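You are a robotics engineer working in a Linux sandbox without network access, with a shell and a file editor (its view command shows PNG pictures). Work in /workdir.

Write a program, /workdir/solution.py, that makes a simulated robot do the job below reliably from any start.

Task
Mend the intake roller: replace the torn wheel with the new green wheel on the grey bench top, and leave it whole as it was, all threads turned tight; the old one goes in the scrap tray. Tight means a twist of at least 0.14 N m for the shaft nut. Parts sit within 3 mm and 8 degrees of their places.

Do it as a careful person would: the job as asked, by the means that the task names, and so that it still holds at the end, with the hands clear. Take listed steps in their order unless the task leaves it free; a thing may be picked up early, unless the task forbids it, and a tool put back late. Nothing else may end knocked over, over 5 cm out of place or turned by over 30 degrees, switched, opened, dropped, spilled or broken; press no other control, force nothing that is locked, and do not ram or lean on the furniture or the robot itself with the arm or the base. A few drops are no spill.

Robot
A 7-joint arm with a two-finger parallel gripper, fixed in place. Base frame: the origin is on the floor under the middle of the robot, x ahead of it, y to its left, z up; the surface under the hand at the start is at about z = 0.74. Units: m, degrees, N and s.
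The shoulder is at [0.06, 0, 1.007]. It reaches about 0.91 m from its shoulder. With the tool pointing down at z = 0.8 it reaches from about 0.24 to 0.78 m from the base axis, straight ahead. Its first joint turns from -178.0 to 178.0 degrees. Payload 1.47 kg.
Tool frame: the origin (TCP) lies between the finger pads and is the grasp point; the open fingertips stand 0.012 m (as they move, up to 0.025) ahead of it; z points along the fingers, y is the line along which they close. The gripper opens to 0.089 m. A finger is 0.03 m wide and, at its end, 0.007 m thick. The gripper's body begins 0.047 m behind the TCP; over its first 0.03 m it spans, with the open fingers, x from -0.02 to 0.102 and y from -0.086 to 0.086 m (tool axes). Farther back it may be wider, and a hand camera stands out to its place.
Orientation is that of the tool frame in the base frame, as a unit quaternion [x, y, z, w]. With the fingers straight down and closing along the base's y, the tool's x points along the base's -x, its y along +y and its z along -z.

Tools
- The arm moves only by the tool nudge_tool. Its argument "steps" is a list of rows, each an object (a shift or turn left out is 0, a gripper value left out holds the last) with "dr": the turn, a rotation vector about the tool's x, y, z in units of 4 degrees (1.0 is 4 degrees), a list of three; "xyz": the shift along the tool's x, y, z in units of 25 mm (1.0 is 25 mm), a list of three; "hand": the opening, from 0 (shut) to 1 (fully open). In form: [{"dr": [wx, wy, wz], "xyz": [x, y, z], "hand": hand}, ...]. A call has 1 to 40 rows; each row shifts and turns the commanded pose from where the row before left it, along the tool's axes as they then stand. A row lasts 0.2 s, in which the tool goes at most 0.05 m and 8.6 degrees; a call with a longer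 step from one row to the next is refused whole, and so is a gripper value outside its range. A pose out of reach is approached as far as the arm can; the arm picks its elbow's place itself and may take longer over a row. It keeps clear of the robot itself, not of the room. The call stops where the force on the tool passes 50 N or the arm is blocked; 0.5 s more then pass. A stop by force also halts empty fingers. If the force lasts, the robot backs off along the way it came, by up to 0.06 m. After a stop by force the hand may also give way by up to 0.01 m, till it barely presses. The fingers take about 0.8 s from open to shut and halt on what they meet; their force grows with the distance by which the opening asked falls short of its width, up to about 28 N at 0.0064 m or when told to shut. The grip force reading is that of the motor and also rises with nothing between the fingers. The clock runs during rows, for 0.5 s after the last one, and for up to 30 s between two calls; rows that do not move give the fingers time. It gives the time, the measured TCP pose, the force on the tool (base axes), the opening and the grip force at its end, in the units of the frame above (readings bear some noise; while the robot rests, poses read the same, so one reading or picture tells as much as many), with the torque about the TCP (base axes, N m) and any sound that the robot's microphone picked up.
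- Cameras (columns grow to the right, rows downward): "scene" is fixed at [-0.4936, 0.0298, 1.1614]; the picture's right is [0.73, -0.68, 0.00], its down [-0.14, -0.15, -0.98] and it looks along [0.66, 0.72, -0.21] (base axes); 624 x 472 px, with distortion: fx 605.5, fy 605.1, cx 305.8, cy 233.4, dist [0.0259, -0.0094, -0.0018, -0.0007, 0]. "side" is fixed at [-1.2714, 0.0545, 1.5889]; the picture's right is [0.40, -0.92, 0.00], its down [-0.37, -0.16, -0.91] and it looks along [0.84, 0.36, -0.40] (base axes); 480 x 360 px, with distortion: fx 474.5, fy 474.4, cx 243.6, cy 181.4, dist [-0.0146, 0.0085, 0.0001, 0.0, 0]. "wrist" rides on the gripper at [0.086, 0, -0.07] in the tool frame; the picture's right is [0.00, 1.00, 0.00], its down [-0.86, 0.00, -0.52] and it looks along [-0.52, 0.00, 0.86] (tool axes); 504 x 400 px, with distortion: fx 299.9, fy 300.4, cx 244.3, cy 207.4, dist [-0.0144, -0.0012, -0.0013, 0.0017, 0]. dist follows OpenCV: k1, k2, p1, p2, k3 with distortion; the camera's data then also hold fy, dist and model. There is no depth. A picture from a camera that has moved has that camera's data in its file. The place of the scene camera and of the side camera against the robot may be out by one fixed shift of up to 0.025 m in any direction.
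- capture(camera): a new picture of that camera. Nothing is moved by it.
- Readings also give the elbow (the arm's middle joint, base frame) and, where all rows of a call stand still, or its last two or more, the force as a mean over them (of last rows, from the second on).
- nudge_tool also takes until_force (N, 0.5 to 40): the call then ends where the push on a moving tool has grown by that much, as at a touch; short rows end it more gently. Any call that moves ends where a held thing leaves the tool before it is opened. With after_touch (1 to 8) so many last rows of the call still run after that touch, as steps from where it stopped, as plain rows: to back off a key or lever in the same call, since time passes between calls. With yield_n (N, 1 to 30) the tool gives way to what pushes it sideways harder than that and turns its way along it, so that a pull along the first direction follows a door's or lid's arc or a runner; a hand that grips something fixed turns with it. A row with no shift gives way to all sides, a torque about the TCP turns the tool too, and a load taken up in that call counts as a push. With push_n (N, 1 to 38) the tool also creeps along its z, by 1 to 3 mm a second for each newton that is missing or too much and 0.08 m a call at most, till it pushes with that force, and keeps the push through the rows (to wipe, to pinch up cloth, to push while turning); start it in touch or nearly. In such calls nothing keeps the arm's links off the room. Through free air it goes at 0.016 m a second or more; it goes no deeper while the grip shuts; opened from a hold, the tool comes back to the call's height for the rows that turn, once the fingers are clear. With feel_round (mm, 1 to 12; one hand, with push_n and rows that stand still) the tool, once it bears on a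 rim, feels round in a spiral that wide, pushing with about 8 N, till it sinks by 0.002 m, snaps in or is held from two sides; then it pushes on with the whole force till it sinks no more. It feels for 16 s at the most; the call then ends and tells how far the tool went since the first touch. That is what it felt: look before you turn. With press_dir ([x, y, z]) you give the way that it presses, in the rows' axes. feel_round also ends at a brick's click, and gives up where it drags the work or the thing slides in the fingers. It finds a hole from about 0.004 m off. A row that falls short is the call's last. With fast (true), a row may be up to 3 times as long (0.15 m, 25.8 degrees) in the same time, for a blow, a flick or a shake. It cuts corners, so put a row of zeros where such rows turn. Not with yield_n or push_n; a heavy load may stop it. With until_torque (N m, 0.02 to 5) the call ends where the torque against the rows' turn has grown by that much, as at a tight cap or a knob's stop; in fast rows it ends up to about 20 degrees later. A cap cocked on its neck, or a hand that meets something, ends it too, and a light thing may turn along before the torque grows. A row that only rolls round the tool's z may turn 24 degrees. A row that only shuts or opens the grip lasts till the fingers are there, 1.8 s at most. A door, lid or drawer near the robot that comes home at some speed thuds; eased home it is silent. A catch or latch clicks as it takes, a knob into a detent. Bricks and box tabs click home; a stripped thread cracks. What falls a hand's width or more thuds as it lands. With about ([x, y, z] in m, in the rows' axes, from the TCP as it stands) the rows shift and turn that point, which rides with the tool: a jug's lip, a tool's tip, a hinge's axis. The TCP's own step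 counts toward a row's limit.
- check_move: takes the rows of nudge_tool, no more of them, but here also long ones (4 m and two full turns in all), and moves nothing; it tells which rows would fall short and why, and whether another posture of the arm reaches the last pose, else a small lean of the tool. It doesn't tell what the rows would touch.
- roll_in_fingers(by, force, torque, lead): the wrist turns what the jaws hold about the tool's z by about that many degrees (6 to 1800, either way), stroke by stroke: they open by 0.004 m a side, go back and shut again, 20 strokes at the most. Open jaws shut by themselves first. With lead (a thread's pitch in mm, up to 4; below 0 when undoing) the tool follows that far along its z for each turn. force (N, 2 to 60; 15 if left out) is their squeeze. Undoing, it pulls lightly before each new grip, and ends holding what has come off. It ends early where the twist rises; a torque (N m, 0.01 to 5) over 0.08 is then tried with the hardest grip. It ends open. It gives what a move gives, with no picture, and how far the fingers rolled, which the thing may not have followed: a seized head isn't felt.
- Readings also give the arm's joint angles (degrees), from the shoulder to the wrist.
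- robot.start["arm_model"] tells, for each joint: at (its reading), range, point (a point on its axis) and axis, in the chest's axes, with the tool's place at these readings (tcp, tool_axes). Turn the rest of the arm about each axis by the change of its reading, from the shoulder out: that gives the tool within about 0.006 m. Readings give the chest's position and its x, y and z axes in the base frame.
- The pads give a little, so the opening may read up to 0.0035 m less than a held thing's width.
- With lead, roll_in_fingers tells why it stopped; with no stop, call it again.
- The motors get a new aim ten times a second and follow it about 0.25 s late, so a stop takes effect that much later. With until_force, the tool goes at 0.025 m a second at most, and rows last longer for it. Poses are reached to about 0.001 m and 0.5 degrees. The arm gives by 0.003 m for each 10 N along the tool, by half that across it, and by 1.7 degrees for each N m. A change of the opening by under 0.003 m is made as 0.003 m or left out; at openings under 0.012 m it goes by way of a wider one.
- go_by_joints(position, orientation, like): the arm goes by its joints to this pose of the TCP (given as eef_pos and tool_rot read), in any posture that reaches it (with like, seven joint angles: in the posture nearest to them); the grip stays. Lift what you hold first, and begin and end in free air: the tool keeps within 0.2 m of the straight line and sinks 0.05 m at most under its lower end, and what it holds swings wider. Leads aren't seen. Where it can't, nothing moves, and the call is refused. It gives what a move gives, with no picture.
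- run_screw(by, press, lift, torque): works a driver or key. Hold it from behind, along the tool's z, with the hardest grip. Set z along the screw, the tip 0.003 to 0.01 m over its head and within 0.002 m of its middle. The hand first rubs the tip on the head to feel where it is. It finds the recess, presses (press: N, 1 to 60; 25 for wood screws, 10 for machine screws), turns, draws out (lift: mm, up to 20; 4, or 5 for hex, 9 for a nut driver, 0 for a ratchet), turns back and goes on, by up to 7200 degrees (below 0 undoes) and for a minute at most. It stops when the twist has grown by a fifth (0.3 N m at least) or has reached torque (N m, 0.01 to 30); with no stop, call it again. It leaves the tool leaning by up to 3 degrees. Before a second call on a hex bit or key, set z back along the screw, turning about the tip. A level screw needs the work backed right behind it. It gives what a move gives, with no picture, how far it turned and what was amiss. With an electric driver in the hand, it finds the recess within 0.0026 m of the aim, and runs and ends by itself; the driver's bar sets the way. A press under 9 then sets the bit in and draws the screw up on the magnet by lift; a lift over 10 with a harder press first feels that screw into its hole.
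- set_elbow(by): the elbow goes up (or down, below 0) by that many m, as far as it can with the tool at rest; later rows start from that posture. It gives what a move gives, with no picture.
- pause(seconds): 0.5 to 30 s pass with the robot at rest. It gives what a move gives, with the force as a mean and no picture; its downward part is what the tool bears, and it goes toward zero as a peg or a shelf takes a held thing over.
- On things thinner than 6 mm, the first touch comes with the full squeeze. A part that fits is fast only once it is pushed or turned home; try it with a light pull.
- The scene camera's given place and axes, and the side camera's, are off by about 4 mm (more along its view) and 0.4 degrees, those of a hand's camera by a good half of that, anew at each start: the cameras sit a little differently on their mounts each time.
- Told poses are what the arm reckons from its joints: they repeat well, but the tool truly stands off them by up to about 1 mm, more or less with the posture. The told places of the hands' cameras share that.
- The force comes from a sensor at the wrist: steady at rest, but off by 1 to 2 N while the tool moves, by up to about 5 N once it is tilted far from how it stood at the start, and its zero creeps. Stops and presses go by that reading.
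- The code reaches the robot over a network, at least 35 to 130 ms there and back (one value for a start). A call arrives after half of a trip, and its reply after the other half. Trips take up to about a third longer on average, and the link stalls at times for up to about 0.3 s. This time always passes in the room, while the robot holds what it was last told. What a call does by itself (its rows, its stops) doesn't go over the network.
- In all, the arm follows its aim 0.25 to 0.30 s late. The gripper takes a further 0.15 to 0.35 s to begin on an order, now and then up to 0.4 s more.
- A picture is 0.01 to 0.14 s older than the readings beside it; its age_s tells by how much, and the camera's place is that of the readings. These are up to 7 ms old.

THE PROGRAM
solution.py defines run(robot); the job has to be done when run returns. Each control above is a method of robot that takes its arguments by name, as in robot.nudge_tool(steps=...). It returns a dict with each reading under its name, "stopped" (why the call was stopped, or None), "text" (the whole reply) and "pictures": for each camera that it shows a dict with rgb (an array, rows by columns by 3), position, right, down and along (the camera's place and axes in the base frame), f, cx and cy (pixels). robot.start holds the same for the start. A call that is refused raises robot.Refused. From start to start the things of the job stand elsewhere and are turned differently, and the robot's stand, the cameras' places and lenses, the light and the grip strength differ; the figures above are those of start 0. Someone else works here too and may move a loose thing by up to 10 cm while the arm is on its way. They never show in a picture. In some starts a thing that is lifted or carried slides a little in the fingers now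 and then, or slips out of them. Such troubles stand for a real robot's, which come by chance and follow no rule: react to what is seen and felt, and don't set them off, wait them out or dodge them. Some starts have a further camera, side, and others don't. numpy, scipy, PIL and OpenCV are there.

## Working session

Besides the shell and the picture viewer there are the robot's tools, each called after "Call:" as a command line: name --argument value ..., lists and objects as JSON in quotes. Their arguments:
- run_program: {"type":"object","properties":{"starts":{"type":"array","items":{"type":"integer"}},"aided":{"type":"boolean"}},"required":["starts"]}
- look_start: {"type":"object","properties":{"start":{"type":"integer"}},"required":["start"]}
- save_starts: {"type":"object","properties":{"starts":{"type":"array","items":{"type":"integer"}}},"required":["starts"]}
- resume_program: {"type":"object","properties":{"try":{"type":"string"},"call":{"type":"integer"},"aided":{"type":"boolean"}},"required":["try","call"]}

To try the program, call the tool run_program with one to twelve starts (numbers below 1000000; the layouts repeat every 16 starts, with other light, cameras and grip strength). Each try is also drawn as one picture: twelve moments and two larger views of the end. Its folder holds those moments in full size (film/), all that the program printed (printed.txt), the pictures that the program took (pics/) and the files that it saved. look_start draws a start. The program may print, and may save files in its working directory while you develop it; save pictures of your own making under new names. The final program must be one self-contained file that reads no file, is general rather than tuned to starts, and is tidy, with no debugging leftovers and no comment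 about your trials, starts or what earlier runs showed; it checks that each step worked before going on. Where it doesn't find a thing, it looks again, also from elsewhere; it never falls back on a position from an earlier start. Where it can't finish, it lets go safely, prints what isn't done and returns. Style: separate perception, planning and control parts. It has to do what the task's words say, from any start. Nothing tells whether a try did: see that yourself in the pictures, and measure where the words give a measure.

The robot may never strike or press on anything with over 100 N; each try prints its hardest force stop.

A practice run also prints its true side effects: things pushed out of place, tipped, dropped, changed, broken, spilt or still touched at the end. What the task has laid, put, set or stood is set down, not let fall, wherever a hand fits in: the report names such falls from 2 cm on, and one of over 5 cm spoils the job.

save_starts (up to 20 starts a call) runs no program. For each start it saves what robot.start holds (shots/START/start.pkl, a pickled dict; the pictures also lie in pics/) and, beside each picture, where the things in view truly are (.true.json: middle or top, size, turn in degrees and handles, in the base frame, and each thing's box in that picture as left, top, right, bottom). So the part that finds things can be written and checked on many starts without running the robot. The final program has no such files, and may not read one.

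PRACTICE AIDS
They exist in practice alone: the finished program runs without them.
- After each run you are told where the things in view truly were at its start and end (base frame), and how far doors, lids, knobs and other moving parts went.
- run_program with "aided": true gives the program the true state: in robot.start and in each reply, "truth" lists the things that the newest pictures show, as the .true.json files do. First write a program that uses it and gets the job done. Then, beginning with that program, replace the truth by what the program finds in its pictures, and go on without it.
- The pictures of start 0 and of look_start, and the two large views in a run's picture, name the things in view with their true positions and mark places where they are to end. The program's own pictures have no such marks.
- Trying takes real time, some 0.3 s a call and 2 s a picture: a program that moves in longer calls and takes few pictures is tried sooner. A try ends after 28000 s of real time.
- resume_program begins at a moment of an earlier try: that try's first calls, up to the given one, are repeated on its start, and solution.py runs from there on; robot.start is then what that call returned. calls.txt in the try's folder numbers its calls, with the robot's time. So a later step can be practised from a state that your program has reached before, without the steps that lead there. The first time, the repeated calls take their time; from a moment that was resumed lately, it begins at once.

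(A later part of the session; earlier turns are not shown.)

```bash
cd /workdir && cat src/c_find.py
```

```text
LOOK_ALIKE = {"green": ["green"], "blue": ["blue"], "gold": ["brass"], "brass": ["gold"],
              "dark": ["dark", "dull"], "dull": ["dark", "dull"]}


def grid(half, step, first=X, second=Y):
    """Offsets on a square grid along two axes."""
    ticks = np.arange(-round(half / step), round(half / step) + 1) * step
    return (ticks[:, None, None] * first + ticks[None, :, None] * second).reshape(-1, 3)


def ring(radius, z, count=16):
    return np.insert(circle(radius, count)[0], 2, z, axis=1)


def blobs(mask, least_area):
    """The connected patches of a mask, each as (mask, area, centre)."""
    count, labels, stats, centres = cv2.connectedComponentsWithStats(mask.astype(np.uint8))
    return [(labels == k, stats[k, cv2.CC_STAT_AREA], centres[k])
            for k in range(1, count) if stats[k, cv2.CC_STAT_AREA] >= least_area]


def silhouette(view, clouds):
    """A mask of the convex outlines of some clouds of points."""
    mask = np.zeros(view.picture.rgb.shape[:2], np.uint8)
    for points in clouds:
        cv2.fillConvexPoly(mask, cv2.convexHull(np.round(view.project(points)).astype(np.int32)), 1)
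    return mask > 0


def covered(view, bodies):
    """A mask of the pixels that show the fingers or one of the bodies."""
    fingers = [view.tool.outward(box_corners(box)) for box in finger_boxes(view.opening)]
    outlines = [body.pose.outward(body.shape.points) for body in bodies]
    return grown(silhouette(view, fingers), 7) | grown(silhouette(view, outlines), 3)


def stack_body(base, index, shape=None):
    return Body(shape or STACK[index], base.shifted(UP * SEATS[index]))


def roller_bodies(base, shapes=STACK):
    """The roller's plate and the given parts on its shaft."""
    return [Body(PLATE, base)] + [stack_body(base, index, shape) for index, shape in enumerate(shapes)]


def spot_roller(view, bench):
    """Rough pose of the whole roller by its colours (red plate, green wheels, gold nut), or None."""
    plate = np.insert(PLATE.points[:96:4, :2], 2, PLATE.height, axis=1)
    nut = ring(0.009, SEATS[-1] + NUT.height - 0.002)
    wheels = np.concatenate([ring(0.0235, seat + 0.018) for seat, shape in zip(SEATS, STACK) if shape is WHEEL])
    best_score, best = 0.12, None
    for _, _, centre in blobs(grown(view.picture.colours["red"], 2), 120):
        middle = at_height(view.on_level(centre, bench + 0.01)[0], bench)
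        if span(middle, SHOULDER) > 0.95:
            continue
        places = (middle + grid(0.07, 0.004))[:, None]
        stack = view.share("gold", places + nut) * np.sqrt(view.share("green", places + wheels))
        for yaw in range(0, 180, 6):
            edge = plate @ turn(UP * yaw).T
            score = stack * (view.share("red", places + edge * [0.87, 0.87, 1])
                             - 0.5 * view.share("red", places + edge * [1.15, 1.15, 1]))
            if score.max() > best_score:
                best_score, best = score.max(), Pose.upright(places[score.argmax(), 0], yaw)
    return best


def fit_roller_and_mount(views, base, mount, reaches):
    """Refine the whole roller's pose together with the camera's place on the hand."""
    def unpack(x):
        return Pose.upright(base.p + x[:3], base.yaw + x[3]), Pose(mount.p + x[4:7], turn(x[7:]) @ mount.R)

    def scene(x):
        trial_base, trial_mount = unpack(x)
        bodies = roller_bodies(trial_base)
        return [(view.remounted(trial_mount), [bodies[0], *bodies[-3:]]) for view in views]

    return unpack(fit_edges(scene, [0.01] * 3 + [4] + [0.004] * 3 + [0.3] * 3, reaches))


def greenness(views, base, index):
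    """The share of a stacked wheel's tyre that looks green."""
    tyre = base.outward(ring(WHEEL.radius + 0.0003, SEATS[index] + WHEEL.height / 2, 36))
    seen = [view.picture.sample(view.picture.colours["green"],
                                view.project(tyre[view.shows(tyre, roller_bodies(base))])) for view in views]
    return np.concatenate(seen).mean()


def shifted_support(view, body, shifts, others):
    """A quick, rough support of a body at each of the shifts."""
    shown = np.flatnonzero(body.visible_edges(view, others))
    if len(shown) < 12:
        return np.zeros(len(shifts))
    shown = shown[::1 + len(shown) // 170]
    points, tangents = body.edges(shown)
    normals = view.project_edges(points, tangents)[1]
    agreement = view.picture.agreement(view.project(points + shifts[:, None]), normals, 1.0)
    return ((agreement @ edge_shares(view, points, normals)).min(axis=1)
            * colour_weight(view, body.shape, body.skin(shown[::3]) + shifts[:, None]))


def best_fit(fits):
    """Of some (body, support) pairs, the one with the most support."""
    return max(fits, key=lambda entry: entry[1], default=(None, 0.0))


def match(views, guesses, shifts, refine, others=(), tries=3):
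    """The best fitting of some guessed bodies, each tried at all shifts, and its mean support in the views."""
    ranked = []
    for body in guesses:
        scores = sum(shifted_support(view, body, shifts, others) for view in views)
        ranked.append((scores.max(), body.moved(shifts[scores.argmax()])))
    ranked.sort(key=lambda entry: -entry[0])
    fitted = [refine(body) for score, body in ranked[:tries] if score > 0]
    return best_fit((body, np.mean([support(view, body, others) for view in views])) for body in fitted)


def likelier(expected, other):
    """Of two fits with their support the expected one, unless the other is clearly better."""
    return other if other[1] > 1.12 * expected[1] else expected


def turned_ways(body):
    """A body turned about its own axis in each way that looks different."""
    if body.shape is NUT:
        return [body]
    if body.pose.axis[2] < 0 and body.shape not in TWO_FACED:
        body = body.flipped()
    return [body.moved(rotation=body.pose.axis * angle) for angle in range(0, 60 if body.shape.is_round else 90, 5)]


def leaning_ways(body, leans, step=15):
    """A body that rests on an end, leant on the spot by each of these angles toward any side."""
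    return [body.moved(rotation=heading(azimuth) * lean).resting_on(body.foot)
            for lean in leans for azimuth in range(0, 360, step)]


def locate_resting(views, guesses, doubt, others=()):
    """Fit a thing at rest, which is within `doubt` of one of the guesses, and give its support."""
    def refine(body):
        def placed(x):
            return body.moved(rotation=x[3:]).resting_on(body.foot + x[:3])
        reaches = (2.5, 1.5) if body.shape.is_round else (16, 8, 3, 1.5)
        rocking = 0.01 if body.is_flat or body.is_on_side else 10
        return placed(fit_edges(lambda x: [(view, [placed(x)]) for view in views],
                                [0.004, 0.004, 0.0003, rocking, rocking, 5], reaches, others))

    pixel = np.linalg.norm(guesses[0].middle - views[-1].camera.p) / views[-1].picture.matrix[0, 0]
    return match(views, guesses, grid(doubt, 1.5 * pixel), refine, others)


def locate_any_way(views, shape, place, doubt, others):
    """Fit a thing near a place, where a part may stand on either end, lie on its side or lean on something."""
    def fit(guesses, within=doubt):
        return locate_resting(views, guesses, within, others)

    def fit_turned(body, within):
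        return best_fit(fit(turned_ways(way), within) for way in [body, body.flipped()][:1 + (shape in TWO_FACED)])

    def fit_leaning(guesses):
        rough = fit(guesses)
        return best_fit([rough, fit_turned(rough[0], 0.002)]) if rough[1] > SURE / 2 else rough

    upright = Body(shape, Pose.upright(place))
    flat = fit_turned(upright, doubt)
    if not shape.is_round:
        return flat
    on_side = fit_leaning(leaning_ways(upright, [90], 8))
    leaning = fit_leaning(leaning_ways(upright, [25, 45, 68, 112, 135, 155] if shape is NUT else [25, 45, 68]))
    propped = fit(leaning_ways(flat[0] or upright, [13], 45))
    return likelier(best_fit([flat, on_side]), best_fit([leaning, propped]))


def locate_on_shaft(view, shape, base, seat, others):
    """Fit a part that is somewhere on the shaft from its seat up, and give its support."""
    def refine(body):
        def placed(x):
            return body.moved(x[:3], x[3:])
        return placed(fit_edges(lambda x: [(view, [placed(x)])], [0.0005, 0.0005, 0.003, 2, 2, 5], (2.5, 1.5), others))

    guesses = [way for height in np.arange(seat, STUD_TOP + 0.002, 0.003)
               for way in turned_ways(Body(shape, base.shifted(UP * height)))[:1 if height < HEX_TOP - 0.006 else None]]
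    return match([view], guesses, grid(0.001, 0.001), refine, others)


def locate_held(view, expected):
    """Fit a part between the pads, where it can only slide and turn in their plane; give its support."""
    across, closing, along = view.tool.R.T

    def refine(body):
        def placed(x):
            return body.moved(view.tool.R @ x[:3], closing * x[3] + body.pose.axis * x[4])
        return placed(fit_edges(lambda x: [(view, [placed(x)])], [0.002, 0.0003, 0.002, 3, 5], (4, 2.5, 1.5)))

    def fit(body, pitches, doubt, step):
        guesses = [body.moved(rotation=body.pose.axis * yaw).moved(rotation=closing * pitch)
                   for yaw in ([0] if body.shape is NUT else range(-30, 30, 6)) for pitch in pitches]
        return match([view], guesses, grid(doubt, step, across, along), refine, tries=2)

    best = likelier(fit(expected, [0], 0.004, 0.0006), fit(expected, range(-42, 43, 7), 0.014, 0.001))
    if expected.shape in TWO_FACED:
        best = likelier(best, fit(expected.flipped(), [0], 0.006, 0.0006))
    elif abs(expected.shape.height - view.opening) < 0.004:
        by_its_ends = expected.moved(rotation=turn_of(swing(expected.pose.axis, closing)))
        best = likelier(best, fit(by_its_ends, [0], 0.006, 0.0006))
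    return best


def is_over(point, block):
    return bool((np.abs(block.pose.inward(point)) < block.shape.points.max(axis=0))[:2].all())


def lies_in(body, tray):
    return is_over(body.middle, tray) and body.foot[2] < tray.pose.p[2] + TRAY.height / 2


def plain_ground(view):
    """A mask of the grey, edgeless pixels."""
    soft = cv2.GaussianBlur(view.picture.balanced, (0, 0), 1.0)
    shade = np.log(soft + 0.25)
    slope = np.hypot(cv2.Sobel(shade, cv2.CV_32F, 1, 0), cv2.Sobel(shade, cv2.CV_32F, 0, 1)) / 8
    marked = (np.ptp(shade, axis=2) > 0.2) | (soft.mean(axis=2) < 0.2) | (np.linalg.norm(slope, axis=2) > 0.045)
    _, labels, stats, _ = cv2.connectedComponentsWithStats(marked.astype(np.uint8))
    specks = stats[labels, cv2.CC_STAT_AREA] < 25
    return grown(grown(~marked | specks, -3), 3)


def likely_patches(view, shape, bench_mask, hidden):
    """The patches of a view that have about the shape's colour."""
    colours = {name: (mask > 0) & ~hidden for name, mask in view.picture.colours.items()}
    if shape is SPACER:
        masks = [ndimage.binary_fill_holes(grown(grown(colours["pale"] & ~bench_mask, 3), -3))]
    elif shape is TORN_WHEEL:
        masks = [colours["dark"] & ~colours["gold"] & ~bench_mask]
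    else:
        masks = [colours["gold"], colours["brass"]] if shape is NUT else [colours[shape.colour]]
    slim = {SPACER: 3, TORN_WHEEL: 5, NUT: 2}.get(shape, 0)
    return [patch for mask in masks for patch in blobs(grown(grown(grown(mask, 3), -3 - slim), slim), 30)]


def is_in_the_open(view, body, others):
    """Tell whether a fitted body has its place to itself, and is mostly in the picture."""
    return (view.shows(body.pose.outward(body.shape.points)).mean() > 0.6
            and not any(body.cuts_into(other) for other in others))


def resting_places(view, pixel, shape, bench_map, known):
    """Where a thing seen at a pixel may have its foot: on the bench, the plate or the tray, or on a part."""
    def place_at(height):
        return at_height(view.on_level(pixel, height + 0.7 * shape.height)[0], height)

    bench = bench_map.centre[2]
    floors = [(body, place_at(bench + FLOORS[body.shape])) for body in known if body.shape in FLOORS]
    places = [place for body, place in floors if is_over(place, body)]
    if not places and bench_map.may_bear(shape, place_at(bench)):
        places.append(place_at(bench))
    for body in known:
        place = place_at(2 * body.middle[2] - body.foot[2])
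        is_low = PLATE.height + 0.001 < place[2] - bench < TRAY.height - 0.001
        if places and is_low and span(place, body.middle) < 0.8 * (body.shape.radius + shape.radius):
            places.append(place)
    return places


def find_loose(view, shape, bench_map, known):
    """All things of this shape that lie about in a view from above, other than the known bodies."""
    hidden = covered(view, [body for body in known if body.shape.colour in LOOK_ALIKE[shape.colour]
                            or (span(body.middle, bench_map.centre) < 0.01 and body.shape is not PLATE)])
    found = []
    for _, area, centre in likely_patches(view, shape, bench_map.mask(view), hidden):
        places = resting_places(view, centre, shape, bench_map, known)
        if not places or any(span(places[0], body.middle) < shape.radius for body, _ in found):
            continue
        pixel = view.camera.inward(places[0])[2] / view.picture.matrix[0, 0]
        if 0.22 < area * pixel ** 2 / (np.pi * shape.radius ** 2) < (4.0 if shape is SPACER else 2.5):
            body, score = best_fit(locate_any_way([view], shape, place, max(0.012, 0.5 * shape.radius), known)
                                   for place in places)
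            if score > SURE and is_in_the_open(view, body, known):
                found.append((body, score))
    return found


class BenchMap:
    """Where round the roller the bench has been seen to be bare."""
    CELL, HALF = 0.005, 0.6

    def __init__(self, centre):
        self.centre = centre
        self.places = centre + grid(self.HALF, self.CELL)
        self.size = (round(np.sqrt(len(self.places))),) * 2
        self.bare = np.zeros(len(self.places), bool)
        self.once_bare = np.zeros(len(self.places), bool)
        self.taken = np.zeros(len(self.places), bool)
        self.fixtures = np.zeros(len(self.places), bool)
        self.first_views = []
        self._bound_open_space()

    def _bound_open_space(self):
        """No wall can stand between the robot, the roller and the bench that has been seen."""
        ground = np.concatenate([self.places[self.once_bare], ring(0.3, 0), self.centre + ring(0.32, 0)])
        self.bounds = ConvexHull(ground[:, :2]).equations

    def is_clear_of_walls(self, pose):
        return (pose.outward(HAND_CORNERS)[:, :2] @ self.bounds[:, :2].T + self.bounds[:, 2]).max() < 0

    def mask(self, view):
        """The pixels of a view that show bare bench: plain ground that joins bench already known."""
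        seeds = self.places[self.bare | ((span(self.places, self.centre) < 0.11) & ~self.taken)]
        pixels = np.round(view.project(seeds[view.shows(seeds)])).astype(int)
        mask = np.zeros(view.picture.rgb.shape[:2], bool)
        cell = (self.CELL * view.picture.matrix[0, 0] / (view.camera.p[2] - self.centre[2])) ** 2
        patches = [(patch[pixels[:, 1], pixels[:, 0]].sum(), patch, area)
                   for patch, area, _ in blobs(plain_ground(view), 200)]
        most = max((hits for hits, _, _ in patches), default=0)
        for hits, patch, area in patches:
            if hits > 20 and (hits == most or hits * cell > 0.5 * area):
                mask |= patch
        return mask

    def update(self, view, bodies):
        """Enter what a view shows; bench hidden by the known bodies stays as it was."""
        pixels = view.project(self.places)
        hidden = view.picture.sample(grown(covered(view, bodies), 6).astype(np.float32), pixels) > 0
        bare = view.picture.sample(self.mask(view).astype(np.float32), pixels) > 0.5
        seen = view.picture.contains(pixels, 6) & (bare | ~hidden)
        self.bare[seen], self.taken[seen] = bare[seen], ~bare[seen]
        self.fixtures &= ~self.bare
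        self.once_bare |= self.bare
        self._bound_open_space()

    def _apart_from(self, bodies):
        return np.all([span(self.places, body.middle) > body.shape.radius + 0.02 for body in bodies], axis=0)

    def note_fixtures(self, bodies, views):
        """Take all that is not bare now, other than these bodies, as no part of the job."""
        self.fixtures, self.first_views = self.taken & self._apart_from(bodies), views

    def may_bear(self, shape, place):
        """Tell whether a thing seen at this place can be one of the job's: on the bench, and no part of a fixture."""
        distance = span(self.places, place)
        if span(place, SHOULDER) > 0.88 or not self.once_bare[distance < shape.radius + 0.015].any():
            return False
        fixed = self.fixtures[distance < 0.012]
        if shape in (SPACER, TORN_WHEEL):
            return 2 * fixed.sum() < len(fixed)
        patch = place + np.concatenate([ring(0.006, z) for z in (0.01, 0.02)])
        was_gold = any(view.share("gold", patch) > 0.5 for view in self.first_views)
        return not (fixed.any() if was_gold else fixed.all())

    def _beyond_front_edge(self):
        """The places that have bench between them and the robot."""
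        radius, sector = span(self.places, SHOULDER), (azimuth_of((self.places - SHOULDER).T) // 4).astype(int)
        front = np.full(90, 0.6)
        np.minimum.at(front, sector[self.once_bare], radius[self.once_bare])
        return radius > front[sector] + 0.04

    def clutter(self, bodies):
        """Points on whatever takes up the bench besides these bodies; it is taken to rise steeply from its rim."""
        other = self._apart_from(bodies) & ~self.bare
        taken = grown(grown((self.taken & other).reshape(self.size), -2), 2).ravel()
        depth = ndimage.distance_transform_edt(other.reshape(self.size)).ravel() * self.CELL
        return (self.places + UP * (0.02 + 2 * depth[:, None]))[taken & self._beyond_front_edge() & (depth < 0.12)]

    def room(self):
        """For each place, the radius of bare bench round it."""
        return ndimage.distance_transform_edt(self.bare.reshape(self.size)).ravel() * self.CELL
```

```bash
cd /workdir && cat src/d_plan.py src/e_arm.py
```

```text
# ======================================================================
# Planning
# ======================================================================

WORK_TILT = 31.0    # so leant, the hand lets the shaft pass before its palm, and its camera looks straight down
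LOOK_TILT = 10.0    # low down and near the robot, more than this would stretch the wrist straight
TILTS = (-30, -15, 0, 10, 20, WORK_TILT, 45, 60)    # close to the bench; from end to end they make a quarter turn
TRAVEL = 0.23       # TCP above the bench: a held part clears the whole roller
CARRY = 0.085       # and here it clears all that lies loose
OVERVIEW = 0.41
FORECOURT = 0.13    # from the shaft toward the robot: where a held part is looked at before it goes on
HOVER = 0.05        # above a grasp: the fingertips clear all that lies loose
TIP_GAP = 0.0025    # between the fingertips and what a part rests on
SIDE_GAP = 0.008    # between each open pad and a part that is to be taken
FREE_GAP = 0.004    # and one that has been let go


def tool_axes(azimuth, tilt):
    """The fingers point down and by `tilt` toward the azimuth, and close along a level line."""
    return turn(UP * azimuth) @ turn(-Y * tilt) @ np.diag([1.0, -1.0, -1.0])


def hand_angles(pose):
    """A tool pose's azimuth, counted from its bearing, and its tilt."""
    return wrap(azimuth_of(pose.R[:, 1]) + 90 - bearing(pose.p)), np.degrees(np.arctan2(pose.R[2, 0], -pose.R[2, 2]))


def reach_in_hand(pose):
    """By how much the arm could stretch farther than this pose needs."""
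    flange = pose.p - WRIST_BACK * pose.axis - SHOULDER
    along = flange @ pose.axis
    return 0.649 - np.hypot(along, np.linalg.norm(flange - along * pose.axis) - WRIST_ASIDE)


def viewpoint(target, z, short=0.04):
    """A pose at height z from which the camera looks down on a place, with the TCP so far short of it."""
    azimuth = np.clip(bearing(target), -150, 102)
    distance = span(target, SHOULDER)
    for radius in np.arange(max(distance - short, np.clip(distance - 0.05, 0.33, 0.42)), 0.0, -0.01):
        pose = Pose(at_height(SHOULDER + radius * heading(azimuth), z), tool_axes(azimuth, WORK_TILT))
        if reach_in_hand(pose) > 0.01:
            return pose
    return pose


def search_route(around):
    """Places and heights from which to look for a thing that was last near this place."""
    ahead, aside = heading(bearing(around)), heading(bearing(around) + 90)
    near = [(around + 0.12 * step, TRAVEL) for step in (-ahead, aside, ahead, -aside)]
    return near + [(SHOULDER + 0.62 * heading(bearing(around) + step), OVERVIEW) for step in (0, -25, 25, -50, 50)]


def side_views(body, mount, others):
    """Poses for seeing a part aslant, each with a cost: best from close by, with an end in view and nothing between."""
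    outline = body.pose.outward(body.shape.points[::11])
    options = []
    for height, azimuth in itertools.product((0.09, 0.14, TRAVEL), bearing(body.middle) + np.arange(-120, 121, 15)):
        pose = Pose(body.foot + UP * height + 0.6 * (height - 0.09) * heading(azimuth), tool_axes(azimuth, 0))
        askew = body.is_on_side * abs(wrap(azimuth - azimuth_of(body.pose.axis) - 45, 90))
        hidden = 1 - in_sight(outline, (pose @ mount).p, others).mean()
        options.append((pose, 60 * height + askew / 30 + 20 * hidden))
    return options


def arc(start, goal, stride=np.inf, sweep=30):
    """Poses on the way round the robot from one pose to another, such that the wrist does not wind up."""
    first, last = (np.array([bearing(pose.p), *hand_angles(pose), span(pose.p, SHOULDER), pose.p[2]])
                   for pose in (start, goal))
    count = 1 + int(max(span(start.p, goal.p) / stride, np.abs(last - first)[:3].max() / sweep))
    return [Pose(at_height(SHOULDER + radius * heading(azimuth), z), tool_axes(azimuth + aside, tilt))
            for azimuth, aside, tilt, radius, z in np.linspace(first, last, count + 1)[1:-1]] + [goal]


def resting_tilt(held):
    """For a body in the tool frame: the hand's tilt for setting it down, and the quarter turns it then lacks."""
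    axis, middle = held.pose.axis, (TILTS[0] + TILTS[-1]) / 2
    if abs(axis[1]) > 0.7:
        return middle, 2
    upright = wrap(np.degrees(np.arctan2(axis[0], -axis[2])) - middle, 360 if held.shape in (WHEEL, NUT) else 180)
    lacking = max(int(np.ceil((abs(upright) - 50) / 90)), 0)
    return middle + upright - 90 * lacking * np.sign(upright), lacking


def finger_depth(width, tilt):
    """How far the fingers' lowest corner is below the TCP."""
    return HALF_FINGER * np.sin(np.radians(abs(tilt))) + finger_reach(width) * np.cos(np.radians(tilt))


def grasp_pose(body, azimuth, tilt, gap=TIP_GAP):
    """The tool's pose for holding a resting part, with as much of it on the pads as will go.

    If the part is to be set down a quarter turn on, the fingertips reach just past its future underside.
    """
    axes = tool_axes(azimuth, tilt)
    sin, cos = np.sin(np.radians(abs(tilt))), np.cos(np.radians(tilt))
    if abs(resting_tilt(Body(body.shape, Pose(body.pose.p, axes.T @ body.pose.R)))[0] - tilt) > 45:
        past_corner = 2 * HALF_FINGER * cos - body.width_along(heading(azimuth)) / 2 - 0.002
    else:
        past_corner = min(0.94 * body.shape.height * (cos ** 2 - 0.5) / max(sin * cos, 1e-3), HALF_FINGER * cos)
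    width = body.width_along(axes[:, 1])
    ahead = np.sign(tilt) * (finger_reach(width) * sin - HALF_FINGER * cos + past_corner)
    return Pose(body.foot + UP * (finger_depth(width, tilt) + gap) - ahead * heading(azimuth), axes)


def placing_pose(held, place, azimuth):
    """The tool's pose that has a held part resting on a place, with the hand toward the azimuth."""
    pose = Pose(np.zeros(3), tool_axes(azimuth, resting_tilt(held)[0]))
    return pose.shifted(place - Body(held.shape, pose @ held.pose).foot)


def landing_pose(held, place, azimuth):
    """As placing_pose, but no lower than where the fingertips meet the floor."""
    pose = placing_pose(held, place, azimuth)
    return pose.at_height(max(pose.p[2], place[2] + finger_depth(held.width_along(Y), resting_tilt(held)[0])))


def threading_pose(in_hand, base, height):
    """The tool's pose that has a held part on the shaft's line, its hexagon matching the shaft's."""
    poses = [Pose.upright(base.p + UP * height, base.yaw + 60 * k) @ in_hand.inverse() for k in range(6)]
    return min(poses, key=lambda pose: abs(hand_angles(pose)[0]))


def obstacle_points(bodies, bench):
    """Points on the bodies' outlines, and straight below them down to the bench."""
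    tops = []
    for body in bodies:
        points = body.shape.points[~body.shape.mantle | (not body.is_flat)]
        scales = {PLATE: (1, 0.85, 0.7), TRAY: (1, 0.95)}.get(body.shape, (1,))
        tops += [body.pose.outward(points * [scale, scale, 1]) for scale in scales]
    columns = (np.concatenate(tops)[:, None] - UP * np.arange(0, 0.2, 0.01)[:, None]).reshape(-1, 3)
    columns = columns[columns[:, 2] > bench + 0.003]
    return columns[np.unique(np.round(columns / 0.003), axis=0, return_index=True)[1]]


def forearm_points(pose):
    """Points along the forearm from the wrist up, as low as it may lie."""
    back = -heading(bearing(pose.p))
    aside = back - (back @ pose.axis) * pose.axis
    wrist = pose.p - WRIST_BACK * pose.axis + WRIST_ASIDE * aside / np.linalg.norm(aside)
    return np.linspace(wrist, wrist + 0.15 * back + 0.06 * UP, 5)


def clearance(pose, opening, obstacles, enough=0.015):
    """The least distance between the hand or the forearm and the obstacles, up to what is enough."""
    points = pose.inward(obstacles[span(obstacles, pose.p) < 0.28])
    points = points[(np.abs(points[:, :2]) < 0.11 + enough).all(axis=1)]
    gaps = [np.linalg.norm(np.maximum(np.maximum(low - points, points - high), 0), axis=1).min(initial=enough)
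            for low, high in (*finger_boxes(opening), *HAND_BOXES)]
    return min(*gaps, cdist(forearm_points(pose), obstacles).min() - WRIST_RADIUS)


def lowest_level(pose, held, obstacles, bench, margin=0.02):
    """The least height of a pose at which the hand and a part in it keep a margin from the obstacles."""
    size = np.hypot(held.shape.radius, held.shape.height / 2)
    for z in bench + np.arange(CARRY, TRAVEL, 0.02):
        trial = pose.at_height(z)
        if (np.linalg.norm(obstacles - trial.outward(held.middle), axis=1).min() - size >= margin
                and clearance(trial, held.width_along(Y), obstacles, margin) >= margin):
            return z
    return bench + TRAVEL


def low_route(start, goal, held, obstacles, bench):
    """The way to a pose, raised only where it has to be, so that a held part cannot fall far."""
    poses = [start, *arc(start, goal, 0.025, 6)]
    levels = ndimage.maximum_filter1d([lowest_level(pose, held, obstacles, bench) for pose in poses], 3)
    return [pose.at_height(max(pose.p[2], z)) for pose, z in zip(poses, levels)] + [goal]


def ranked_poses(options, opening, obstacles, bench):
    """Of (pose, cost) options those that are free and in reach from travel height down, the best first."""
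    rated = []
    for pose, cost in options:
        spare = min(reach_in_hand(pose), reach_in_hand(pose.at_height(bench + TRAVEL)))
        room = clearance(pose, opening, obstacles) if spare > 0.002 else 0.0
        if room > 0.002:
            rated.append((cost + (hand_angles(pose)[0] / 90) ** 2 + 0.015 / room + 0.005 / spare, pose))
    return [pose for _, pose in sorted(rated, key=lambda entry: entry[0])]


def shunning(options, failures):
    """The same (pose, cost) options, with those that are much like a failed pose made dearer."""
    def are_alike(first, second):
        return span(first.p, second.p) < 0.02 and np.linalg.norm(turn_of(first.R.T @ second.R)) < 25

    return [(pose, cost + 2 * sum(are_alike(pose, failure) for failure in failures)) for pose, cost in options]


def grasp_options(body, azimuths, offsets):
    """Ways to take a resting part, each with a cost for the further grips that it takes to mount it."""
    wanted_tilt = 0 if body.shape is NUT else WORK_TILT
    options = []
    for azimuth, tilt, gap, offset in itertools.product(azimuths, TILTS, (TIP_GAP, TIP_GAP + PLATE.height), offsets):
        pose = grasp_pose(body, azimuth, tilt, gap).shifted(offset * heading(azimuth))
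        later_tilt, lacking = resting_tilt(Body(body.shape, pose.inverse() @ body.pose))
        amiss = abs(later_tilt - wanted_tilt)
        if offset * tilt == 0:
            options.append((pose, 10 * lacking + 2.5 * (amiss > 3 or gap > TIP_GAP) + amiss / 60
                            + 200 * gap + 1000 * abs(offset)))
    return options


def grasp_plans(body):
    """Sets of grasp options from the roomiest down, each with the width between the pads and the gap beside it."""
    if abs(body.pose.axis[2]) > 0.95:
        grips = [(bearing(body.middle) + np.arange(-130, 131, 10), body.shape.width)]
    else:
        grips = [(azimuth_of(body.pose.axis) + np.array([0, 180]), body.shape.width)]
    if body.is_on_side:
        grips.append((azimuth_of(body.pose.axis) + np.array([-90, 90]), body.shape.height))
    for azimuths, width in grips:
        yield grasp_options(body, azimuths, [0]), width, SIDE_GAP
    for azimuths, width in grips:
        yield grasp_options(body, azimuths, [0, -0.005, 0.005, -0.01, 0.01]), width, FREE_GAP / 2


def parking_places(shape, bench_map, base, bodies):
    """Places on bare bench for a part, the best first: near the roller and well away from a look-alike."""
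    radius, from_roller = span(bench_map.places, SHOULDER), span(bench_map.places, base.p)
    room = bench_map.room()
    cost = from_roller + 2 * np.maximum(0.09 - room, 0) + np.maximum(radius - span(base.p, SHOULDER) + 0.04, 0)
    cost += np.maximum(0.52 - radius, 0)
    cost += 2 * np.maximum(0.10 - span(bench_map.places, base.p - FORECOURT * heading(bearing(base.p))), 0)
    good = (room > 0.04) & (radius > 0.40) & (radius < 0.67) & (from_roller > 0.125)
    for body in bodies:
        gap = span(bench_map.places, body.middle) - body.shape.radius
        good &= gap > 0.055
        cost += np.maximum((0.18 if body.shape is shape else 0.075) - gap, 0)
    places = []
    for place in bench_map.places[good][np.argsort(cost[good])]:
        if len(places) < 40 and bearing(place) < 102 and all(span(place, other) > 0.03 for other in places):
            places.append(place)
    return places


def leaves_room_to_turn(place, obstacles, bench):
    """Tell whether the hand can lean from end to end at a place, as it must to turn a part over."""
    options = [(Pose(place + UP * 0.025, tool_axes(bearing(place), tilt)), 0) for tilt in (TILTS[0] - 3, TILTS[-1])]
    return len(ranked_poses(options, FULL_OPENING, obstacles, bench)) == len(options)


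# ======================================================================
# Control
# ======================================================================

class Setback(Exception):
    """A step did not go as it should; it can be tried again."""
    weight = 1


class NotInSight(Setback):
    """A whole search has been in vain."""
    weight = 6


class Arm:
    """Moves the tool to poses in the base frame and works the gripper."""
    SHIFT_UNIT, TURN_UNIT, MOST_ROWS = 0.025, 4.0, 40
    UNFOLDED = (0, 0, 110, 0, 45, 0)    # the joints after the first
    SQUEEZE = 0.012     # asked of the fingers beyond a part's width: their full force

    def __init__(self, robot):
        self.robot = robot
        self.readings = robot.start
        self.aim = self.pose
        self.safe_level = NOMINAL_BENCH + TRAVEL
        self.load = None    # the width of the held part

    @property
    def pose(self):
        return Pose(np.array(self.readings["eef_pos"]), Rotation.from_quat(self.readings["tool_rot"]).as_matrix())

    @property
    def opening(self):
        return self.readings["opening"]

    @property
    def joints(self):
        return list(self.readings["joint angles"])

    @property
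    def twist(self):
        """The torque against turning clockwise, as seen from above."""
        return self.readings["ft_torque"][2]

    def _row(self, shift, rotation):
        return {"xyz": (shift / self.SHIFT_UNIT).tolist(), "dr": (rotation / self.TURN_UNIT).tolist()}

    def _rows(self, goals, stride, sweep):
        rows = []
        for start, goal in zip([self.aim, *goals], goals):
            shift, rotation = goal.p - start.p, turn_of(start.R.T @ goal.R)
            count = 1 + int(max(np.linalg.norm(shift) / stride, np.linalg.norm(rotation) / sweep))
            rows += [self._row(shift @ start.R @ turn(rotation * k / count) / count, rotation / count)
                     for k in range(count)]
        return rows

    def _complaint(self):
        """Why the last move did not go as it was asked, or None."""
        if "leant on" in self.readings["text"]:
            return "touched something"
        return self.readings["stopped"] or ("fell short" if "out of reach" in self.readings["text"] else None)

    def _send(self, rows, goal, **limits):
        """Run rows that lead to the goal; tells whether one of the limits ended them early."""
        for first in range(0, len(rows), self.MOST_ROWS):
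            self.readings = self.robot.nudge_tool(steps=rows[first:first + self.MOST_ROWS], **limits)
            reason = self._complaint()
            if reason:
                self.rest()
                self.relax()
                self._check_load()
                if not (limits and "asked" in reason):
                    raise Setback(f"the arm {reason}")
                return True
        self.aim = goal
        self._check_load()
        return False

    def _check_load(self):
        if self.load is not None and self.opening < self.load - 0.005:
            self.load = None
            raise Setback("the part has left the fingers")

    def _go_by_joints(self, goal, like):
        self.readings = self.robot.go_by_joints(position=goal.p.tolist(), like=like,
                                                orientation=Rotation.from_matrix(goal.R).as_quat().tolist())
        self.aim = self.pose if self.readings["stopped"] else goal

    def relax(self):
        """Aim at where the tool is, so that it pushes on nothing."""
        self._go_by_joints(self.pose, self.joints)

    def rest(self, seconds=0.5):
        self.readings = self.robot.pause(seconds=seconds)

    def _legs(self, goal):
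        """The way to a pose: straight up to the safe level, across, and straight down."""
        start, end = (pose.at_height(max(pose.p[2], self.safe_level)) for pose in (self.aim, goal))
        if span(start.p, end.p) < 0.004 and np.linalg.norm(turn_of(start.R.T @ end.R)) < 4:
            return [[goal]]
        return ([[start]] * int(start.p[2] > self.aim.p[2] + 0.003) + [arc(start, end)]
                + [[goal]] * int(end.p[2] > goal.p[2]))

    def reaches(self, goal):
        goals = list(itertools.chain(*self._legs(goal)))
        return "would fall short" not in self.robot.check_move(steps=self._rows(goals, 0.1, 45))

    def _pose_at(self, angles):
        """The tool's pose at these joint angles."""
        model = self.robot.start["arm_model"]
        pose = Pose(np.array(model["tcp"]), Rotation.from_matrix(np.transpose(model["tool_axes"])).as_matrix())
        for angle, at, axis, point in reversed(list(zip(angles, model["at"], model["axis"], model["point"]))):
            pose = pose.turned(turn(np.array(axis) * (angle - at)), np.array(point))
        return Pose(np.array(self.readings["chest position"]), np.transpose(self.readings["chest axes"])) @ pose

    def unfold(self, goal):
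        """Go to a pose in free air, into the posture with the elbow up and the wrist unwound."""
        self._go_by_joints(goal, [float(bearing(goal.p)), *self.UNFOLDED])

    def untwist(self):
        """Rise and unfold, a little at a time, if the forearm has rolled over; tells whether it had."""
        twisted = abs(self.joints[4]) > 80
        if twisted:
            self.move(self.aim.at_height(max(self.aim.p[2], self.safe_level + 0.05)))
            for angles in np.linspace(self.joints, [bearing(self.aim.p), *self.UNFOLDED], 8)[1:]:
                pose = self._pose_at(angles)
                self._go_by_joints(pose.at_height(max(pose.p[2], self.safe_level + 0.05)), angles.tolist())
        return twisted

    def raise_elbow(self):
        if abs(self.joints[2]) > 20:
            self.readings = self.robot.set_elbow(by=0.1)

    def move(self, *goals, stride=0.03):
        self._send(self._rows(goals, stride, 7), goals[-1])

    def travel(self, goal):
        for leg in self._legs(goal):
            self.move(*leg)

    def feel(self, goal, force, stride=0.004):
        """Move gently toward the goal; tells whether something pushed back by that force."""
        return self._send(self._rows([goal], stride, 2), goal, until_force=force)

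    def press(self, force, rows, **manner):
        """Push straight down with that force while the rows run, then take the push off."""
        self.readings = self.robot.nudge_tool(steps=rows, push_n=force, press_dir=(-UP @ self.aim.R).tolist(), **manner)
        self.relax()
        self._check_load()

    def seek_hole(self, force):
        """Feel round with the held part till it sinks, and push it as far as it will go."""
        self.press(force, [{}] * 2, feel_round=2.5)

    def wiggle(self, force, about):
        """Push the held part on while twisting it to and fro about a point given in the tool frame."""
        rows = [self._row(0 * UP, 1.5 * way * UP @ self.aim.R) for way in np.repeat([1, -1, -1, 1] * 2, 3)]
        self.press(force, rows, about=about.tolist(), yield_n=2)

    def settle(self, goal, point=np.zeros(3), within=0.0008):
        """Take out what the arm falls short of a pose, for a point given in the tool frame."""
        for _ in range(3):
            error = goal.outward(point) - self.pose.outward(point)
            if np.linalg.norm(error * [1, 1, 0.5]) < within:
                break
            self.aim = goal.shifted(-0.8 * error)
            self.move(goal)

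    def roll(self, angle, pitch=0.0, sweep=20, **limits):
        """Turn about the tool's z, following a thread of that pitch; tells whether a limit ended it."""
        count = 1 + int(abs(angle) / sweep)
        shift = UP * pitch * angle / 360
        return self._send([self._row(shift / count, UP * angle / count)] * count,
                          self.aim @ Pose(shift, turn(UP * angle)), **limits)

    def open(self, opening):
        self.load = None
        self._send([{"hand": min(opening / FULL_OPENING, 1.0)}], self.aim)

    def back_off(self):
        """Lift the hand gently to the safe level; what does not come along is let go."""
        for attempt in range(4):
            if self.load is None or attempt > 1:
                self.open(self.opening + FREE_GAP)
            if self.aim.p[2] > self.safe_level - 0.005 or not self.feel(self.aim.at_height(self.safe_level), 12, 0.005):
                self.untwist()
                return
        raise Setback("the hand is caught")

    def grip(self, width):
        """Close on a part of that width; tells whether it is between the pads."""
        self.open(width - self.SQUEEZE)
        if self.opening > width + 0.002 or self.readings["finger_force"] < 10:
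            self.rest()
        self.load = width if abs(self.opening - width) < 0.004 else None
        return self.load is not None
```

```bash
cd /workdir && cat src/f_scout.py; cat dev/h.py dev/L.sh dev/V.sh
```

```text
class Scout:
    """Takes the wrist camera to where it can see, and keeps track of the things of the job."""

    def __init__(self, arm):
        self.arm = arm
        self.mount = arm.pose.inverse() @ told_camera(arm.robot.start["pictures"]["wrist"])
        self.base = self.map = self.torn = None
        self.things = {}        # name: the body as last known
        self.missing = set()    # names of those that are no longer there
        self.fallen = set()     # and of those that have slipped from the fingers
        self.doubted = []       # places where a find was not borne out
        self.held = None        # the held part's name
        self.in_hand = None     # and its body in the tool frame

    @property
    def bench(self):
        return self.base.p[2]

    def bodies(self, without=None):
        """The roller's frame and the things whose places are known."""
        self.follow_hand()
        return [Body(shape, self.base) for shape in (PLATE, BOSS, SHAFT, STUD)] + [
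            body for name, body in self.things.items() if name != without and name not in self.missing]

    def obstacles(self, without):
        return np.concatenate([obstacle_points(self.bodies(without), self.bench), self.map.clutter(self.bodies())])

    def free_pose(self, options, opening, name):
        """The best of some (pose, cost) options at which the hand touches nothing but that thing, or None."""
        options = [option for option in options if self.map.is_clear_of_walls(option[0])]
        poses = ranked_poses(options, opening, self.obstacles(name), self.bench)
        return next(filter(self.arm.reaches, poses[:40]), None)

    def on_shaft(self, name):
        return span(self.things[name].middle, self.base.p) < 0.01

    def attach(self, name, body):
        self.held, self.in_hand = name, Body(body.shape, self.arm.pose.inverse() @ body.pose)
        self.follow_hand()

    def follow_hand(self):
        """Bring the held part's place up to date; it is missing once it has left the fingers."""
        if self.held:
            self.things[self.held] = Body(self.in_hand.shape, self.arm.pose @ self.in_hand.pose)
            if self.arm.load is None:
                self.missing.add(self.held)
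                self.fallen.add(self.held)
                self.held = None

    def look(self):
        self.arm.rest()
        picture = Picture(self.arm.robot.capture(camera="wrist")["pictures"]["wrist"])
        return View(picture, self.arm.pose @ self.mount, self.arm.pose, self.arm.opening)

    def survey(self, place, height=TRAVEL, short=0.1):
        """Look down on a place, from as near as is safe, and enter what is seen in the map."""
        obstacles = self.obstacles(self.held)
        for target in np.linspace(place, self.base.p, 20):
            pose = viewpoint(target, self.bench + height, short)
            if self.map.is_clear_of_walls(pose) and clearance(pose, self.arm.opening, obstacles) > 0.005:
                break
        self.arm.travel(pose)
        if self.arm.untwist():
            self.arm.travel(pose)
        self.arm.raise_elbow()
        view = self.look()
        self.map.update(view, self.bodies())
        return view

    def spot(self):
        """A view from above that shows the roller, and the roller's rough pose."""
        sightings = (spot_roller(View(Picture(data), told_camera(data)), NOMINAL_BENCH)
                     for data in self.arm.robot.start["pictures"].values())
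        sweep = (SHOULDER + 0.62 * heading(azimuth) for azimuth in range(90, -121, -30))
        for place in itertools.chain((base.p for base in sightings if base), sweep):
            self.arm.unfold(viewpoint(place, NOMINAL_BENCH + OVERVIEW, 0.1))
            view = self.look()
            base = spot_roller(view, NOMINAL_BENCH)
            if base:
                return view, base
        raise NotInSight("it is not in sight")

    def measure_roller(self):
        """Find the roller, measure it and the camera's mount from several sides, and see which wheel is torn."""
        overview, base = self.spot()
        base, self.mount = fit_roller_and_mount([overview], base, self.mount, (4, 3, 2))
        self.arm.travel(viewpoint(base.p, NOMINAL_BENCH + TRAVEL, 0.0))
        views = [self.look()]
        base, self.mount = fit_roller_and_mount([overview, *views], base, self.mount, (8, 5, 3, 2))
        for aside in (90, 0, -90):
            self.arm.travel(Pose(at_height(base.p, self.arm.safe_level), tool_axes(bearing(base.p) + aside, 0)))
            views.append(self.look())
        base, self.mount = fit_roller_and_mount(views, base, self.mount, (12, 8, 5, 3, 2, 1.5) * 2)
        views, bodies = [view.remounted(self.mount) for view in views], roller_bodies(base)
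        if min(support(view, body, bodies) for view in views for body in (bodies[0], bodies[-1])) < SURE:
            self.arm.travel(overview.tool)
            raise Setback("its pictures do not agree")
        self.torn = min((index for index, shape in enumerate(STACK) if shape is WHEEL),
                        key=lambda index: greenness(views, base, index))
        self.things = {name: stack_body(base, index, TORN_WHEEL if index == self.torn else None)
                       for index, name in enumerate(NAMES)}
        self.base, self.map = base, BenchMap(base.p)
        self.arm.safe_level = self.bench + TRAVEL

    def take_stock(self):
        """Map the bench round the roller, and find the scrap tray and the new wheel."""
        views = [self.survey(self.base.p + aside * heading(bearing(self.base.p) + 90), OVERVIEW, 0.12)
                 for aside in (0.15, -0.2)]
        for name, shape in (("tray", TRAY), ("new wheel", WHEEL)):
            self.search(name, shape, self.base.p, views[::-1])
        self.map.note_fixtures(self.bodies(), views)

    def find(self, name):
        """Look where a thing was last, and search for it if it is not there."""
        last = self.things[name]
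        if name not in self.missing and self.on_shaft(name):
            return last
        if name in self.missing and span(last.middle, self.base.p) < 0.08 and self.find_on_shaft(name):
            return self.things[name]
        view = self.survey(last.middle)
        if name in self.missing or not self.confirm(name, view):
            self.search(name, last.shape, last.middle, [view])
        return self.things[name]

    def note(self, name, body, score, least=SURE):
        """Enter a fit of a thing, or that it is missing; tells whether the fit is believed."""
        if score < least or sum(np.linalg.norm(body.middle - place) < 0.01 for place in self.doubted) > 1:
            self.missing.add(name)
            return False
        self.things[name] = body
        self.missing.discard(name)
        return True

    def doubt(self, name):
        self.missing.add(name)
        self.doubted.append(self.things[name].middle)

    def confirm(self, name, view):
        """Tell whether a view shows a thing at about its known pose, and note what it shows."""
        return self.note(name, *locate_resting([view], turned_ways(self.things[name]), 0.008, self.bodies(name)))

    def study(self, name, find):
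        """Look at a find from above and, if it is a part, from the side; tells whether it is borne out."""
        def fit(views, body):
            return locate_any_way(views, body.shape, body.foot, max(0.008, 0.4 * body.shape.radius), self.bodies(name))

        above = self.survey(find.middle)
        if self.note(name, *fit([above], find)) and find.shape.is_round:
            self.arm.open(find.shape.width + 2 * SIDE_GAP)
            pose = self.free_pose(side_views(self.things[name], self.mount, self.bodies(name)), self.arm.opening, None)
            if pose:
                self.arm.travel(pose)
                self.note(name, *fit([above, self.look()], self.things[name]), least=1.25 * SURE)
        return name not in self.missing

    def find_on_shaft(self, name):
        """Tell whether a part is on the shaft, above those known to be there, and note where."""
        self.arm.open(WHEEL.width)
        self.arm.travel(Pose(self.base.p + UP * (TRAVEL + 0.02), tool_axes(bearing(self.base.p), 0)))
        below = sum(self.on_shaft(other) for other in set(self.things) - self.missing - {name})
        return self.note(name, *locate_on_shaft(self.look(), self.things[name].shape, self.base, SEATS[below],
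                                                self.bodies(name)))

    def review(self, view):
        """Check the loose parts that a view should show in full: a falling part may have knocked them away."""
        for name, body in self.things.items():
            if body.shape.is_round and name not in self.missing and name != self.held and not self.on_shaft(name):
                if view.shows(body.pose.outward(body.shape.points), self.bodies(name)).mean() > 0.9:
                    self.confirm(name, view)

    def search(self, name, shape, around, views):
        """Go through these views and then ever more round a place, till a closer look bears out a find."""
        self.missing.add(name)
        for view in itertools.chain(views, (self.survey(*stop) for stop in search_route(around))):
            self.review(view)
            finds = find_loose(view, shape, self.map, self.bodies())
            finds.sort(key=lambda find: 0.3 * span(find[0].middle, around) - find[1])
            if any(self.study(name, body) for body, _ in finds):
                return
        self.doubted.clear()
        raise NotInSight(f"the {name} is not in sight")
import pickle,glob
exec(''.join(open(f).read() for f in sorted(glob.glob('/workdir/src/*.py'))))
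def load(run,n):
    d=pickle.load(open(f'/workdir/runs/{run}/v{n}.pkl','rb')); s=d['state']
    T=Pose(np.array(s['eef_pos']),Rotation.from_quat(s['tool_rot']).as_matrix())
    return d,View(Picture(d['pictures']['wrist']),T@Pose(*d['mount']),T,s['opening'])
def scout(d):
    s=Scout.__new__(Scout); s.base=Pose(*d['base']); s.mount=Pose(*d['mount']); s.held=None; s.missing=set(d['missing'])
    s.things={k:Body(globals()[a],Pose(b,c)) for k,(a,b,c) in d['things'].items()}
    m=s.map=BenchMap(s.base.p); m.bare,m.taken,m.fixtures,m.once_bare=[np.unpackbits(x)[:len(m.places)]>0 for x in d['map']]; m._bound_open_space()
    return s
def sub(f,a,b,n=1):
    s=open('/workdir/src/'+f).read(); assert s.count(a)==n,(f,a,s.count(a)); open('/workdir/src/'+f,'w').write(s.replace(a,b))
# L.sh run from to
awk -v a=$2 -v b=$3 '{ if (match($0,/^   #[0-9]+/)) n=substr($1,2)+0; if (n>=a && n<=b) print }' /workdir/runs/$1/log.txt | sed 's/^   //; s/nudge //; s/{.stopped in.*//; s/  */ /g; s/, / /g' | cut -c1-${4:-170}
# V.sh run from to : only views, fits and setbacks
sh /workdir/dev/L.sh $1 $2 $3 200 | grep -E '^!!|^ (rest|held|any_|on_s)|VIEW' | sed -E 's/ mid / /; s/dyaw [-0-9.]+ //; s/TRUE ([a-z]+) [a-z]+ d/T:\1/; s/\[ /[/g; s/([0-9]{3})\.[0-9]?/\1/g; s/Trying to [^:]*://; s/ tilt / t/g; s/ yaw / y/' | tr '\n' '|' | sed 's/| VIEW /\n/g'; echo
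```

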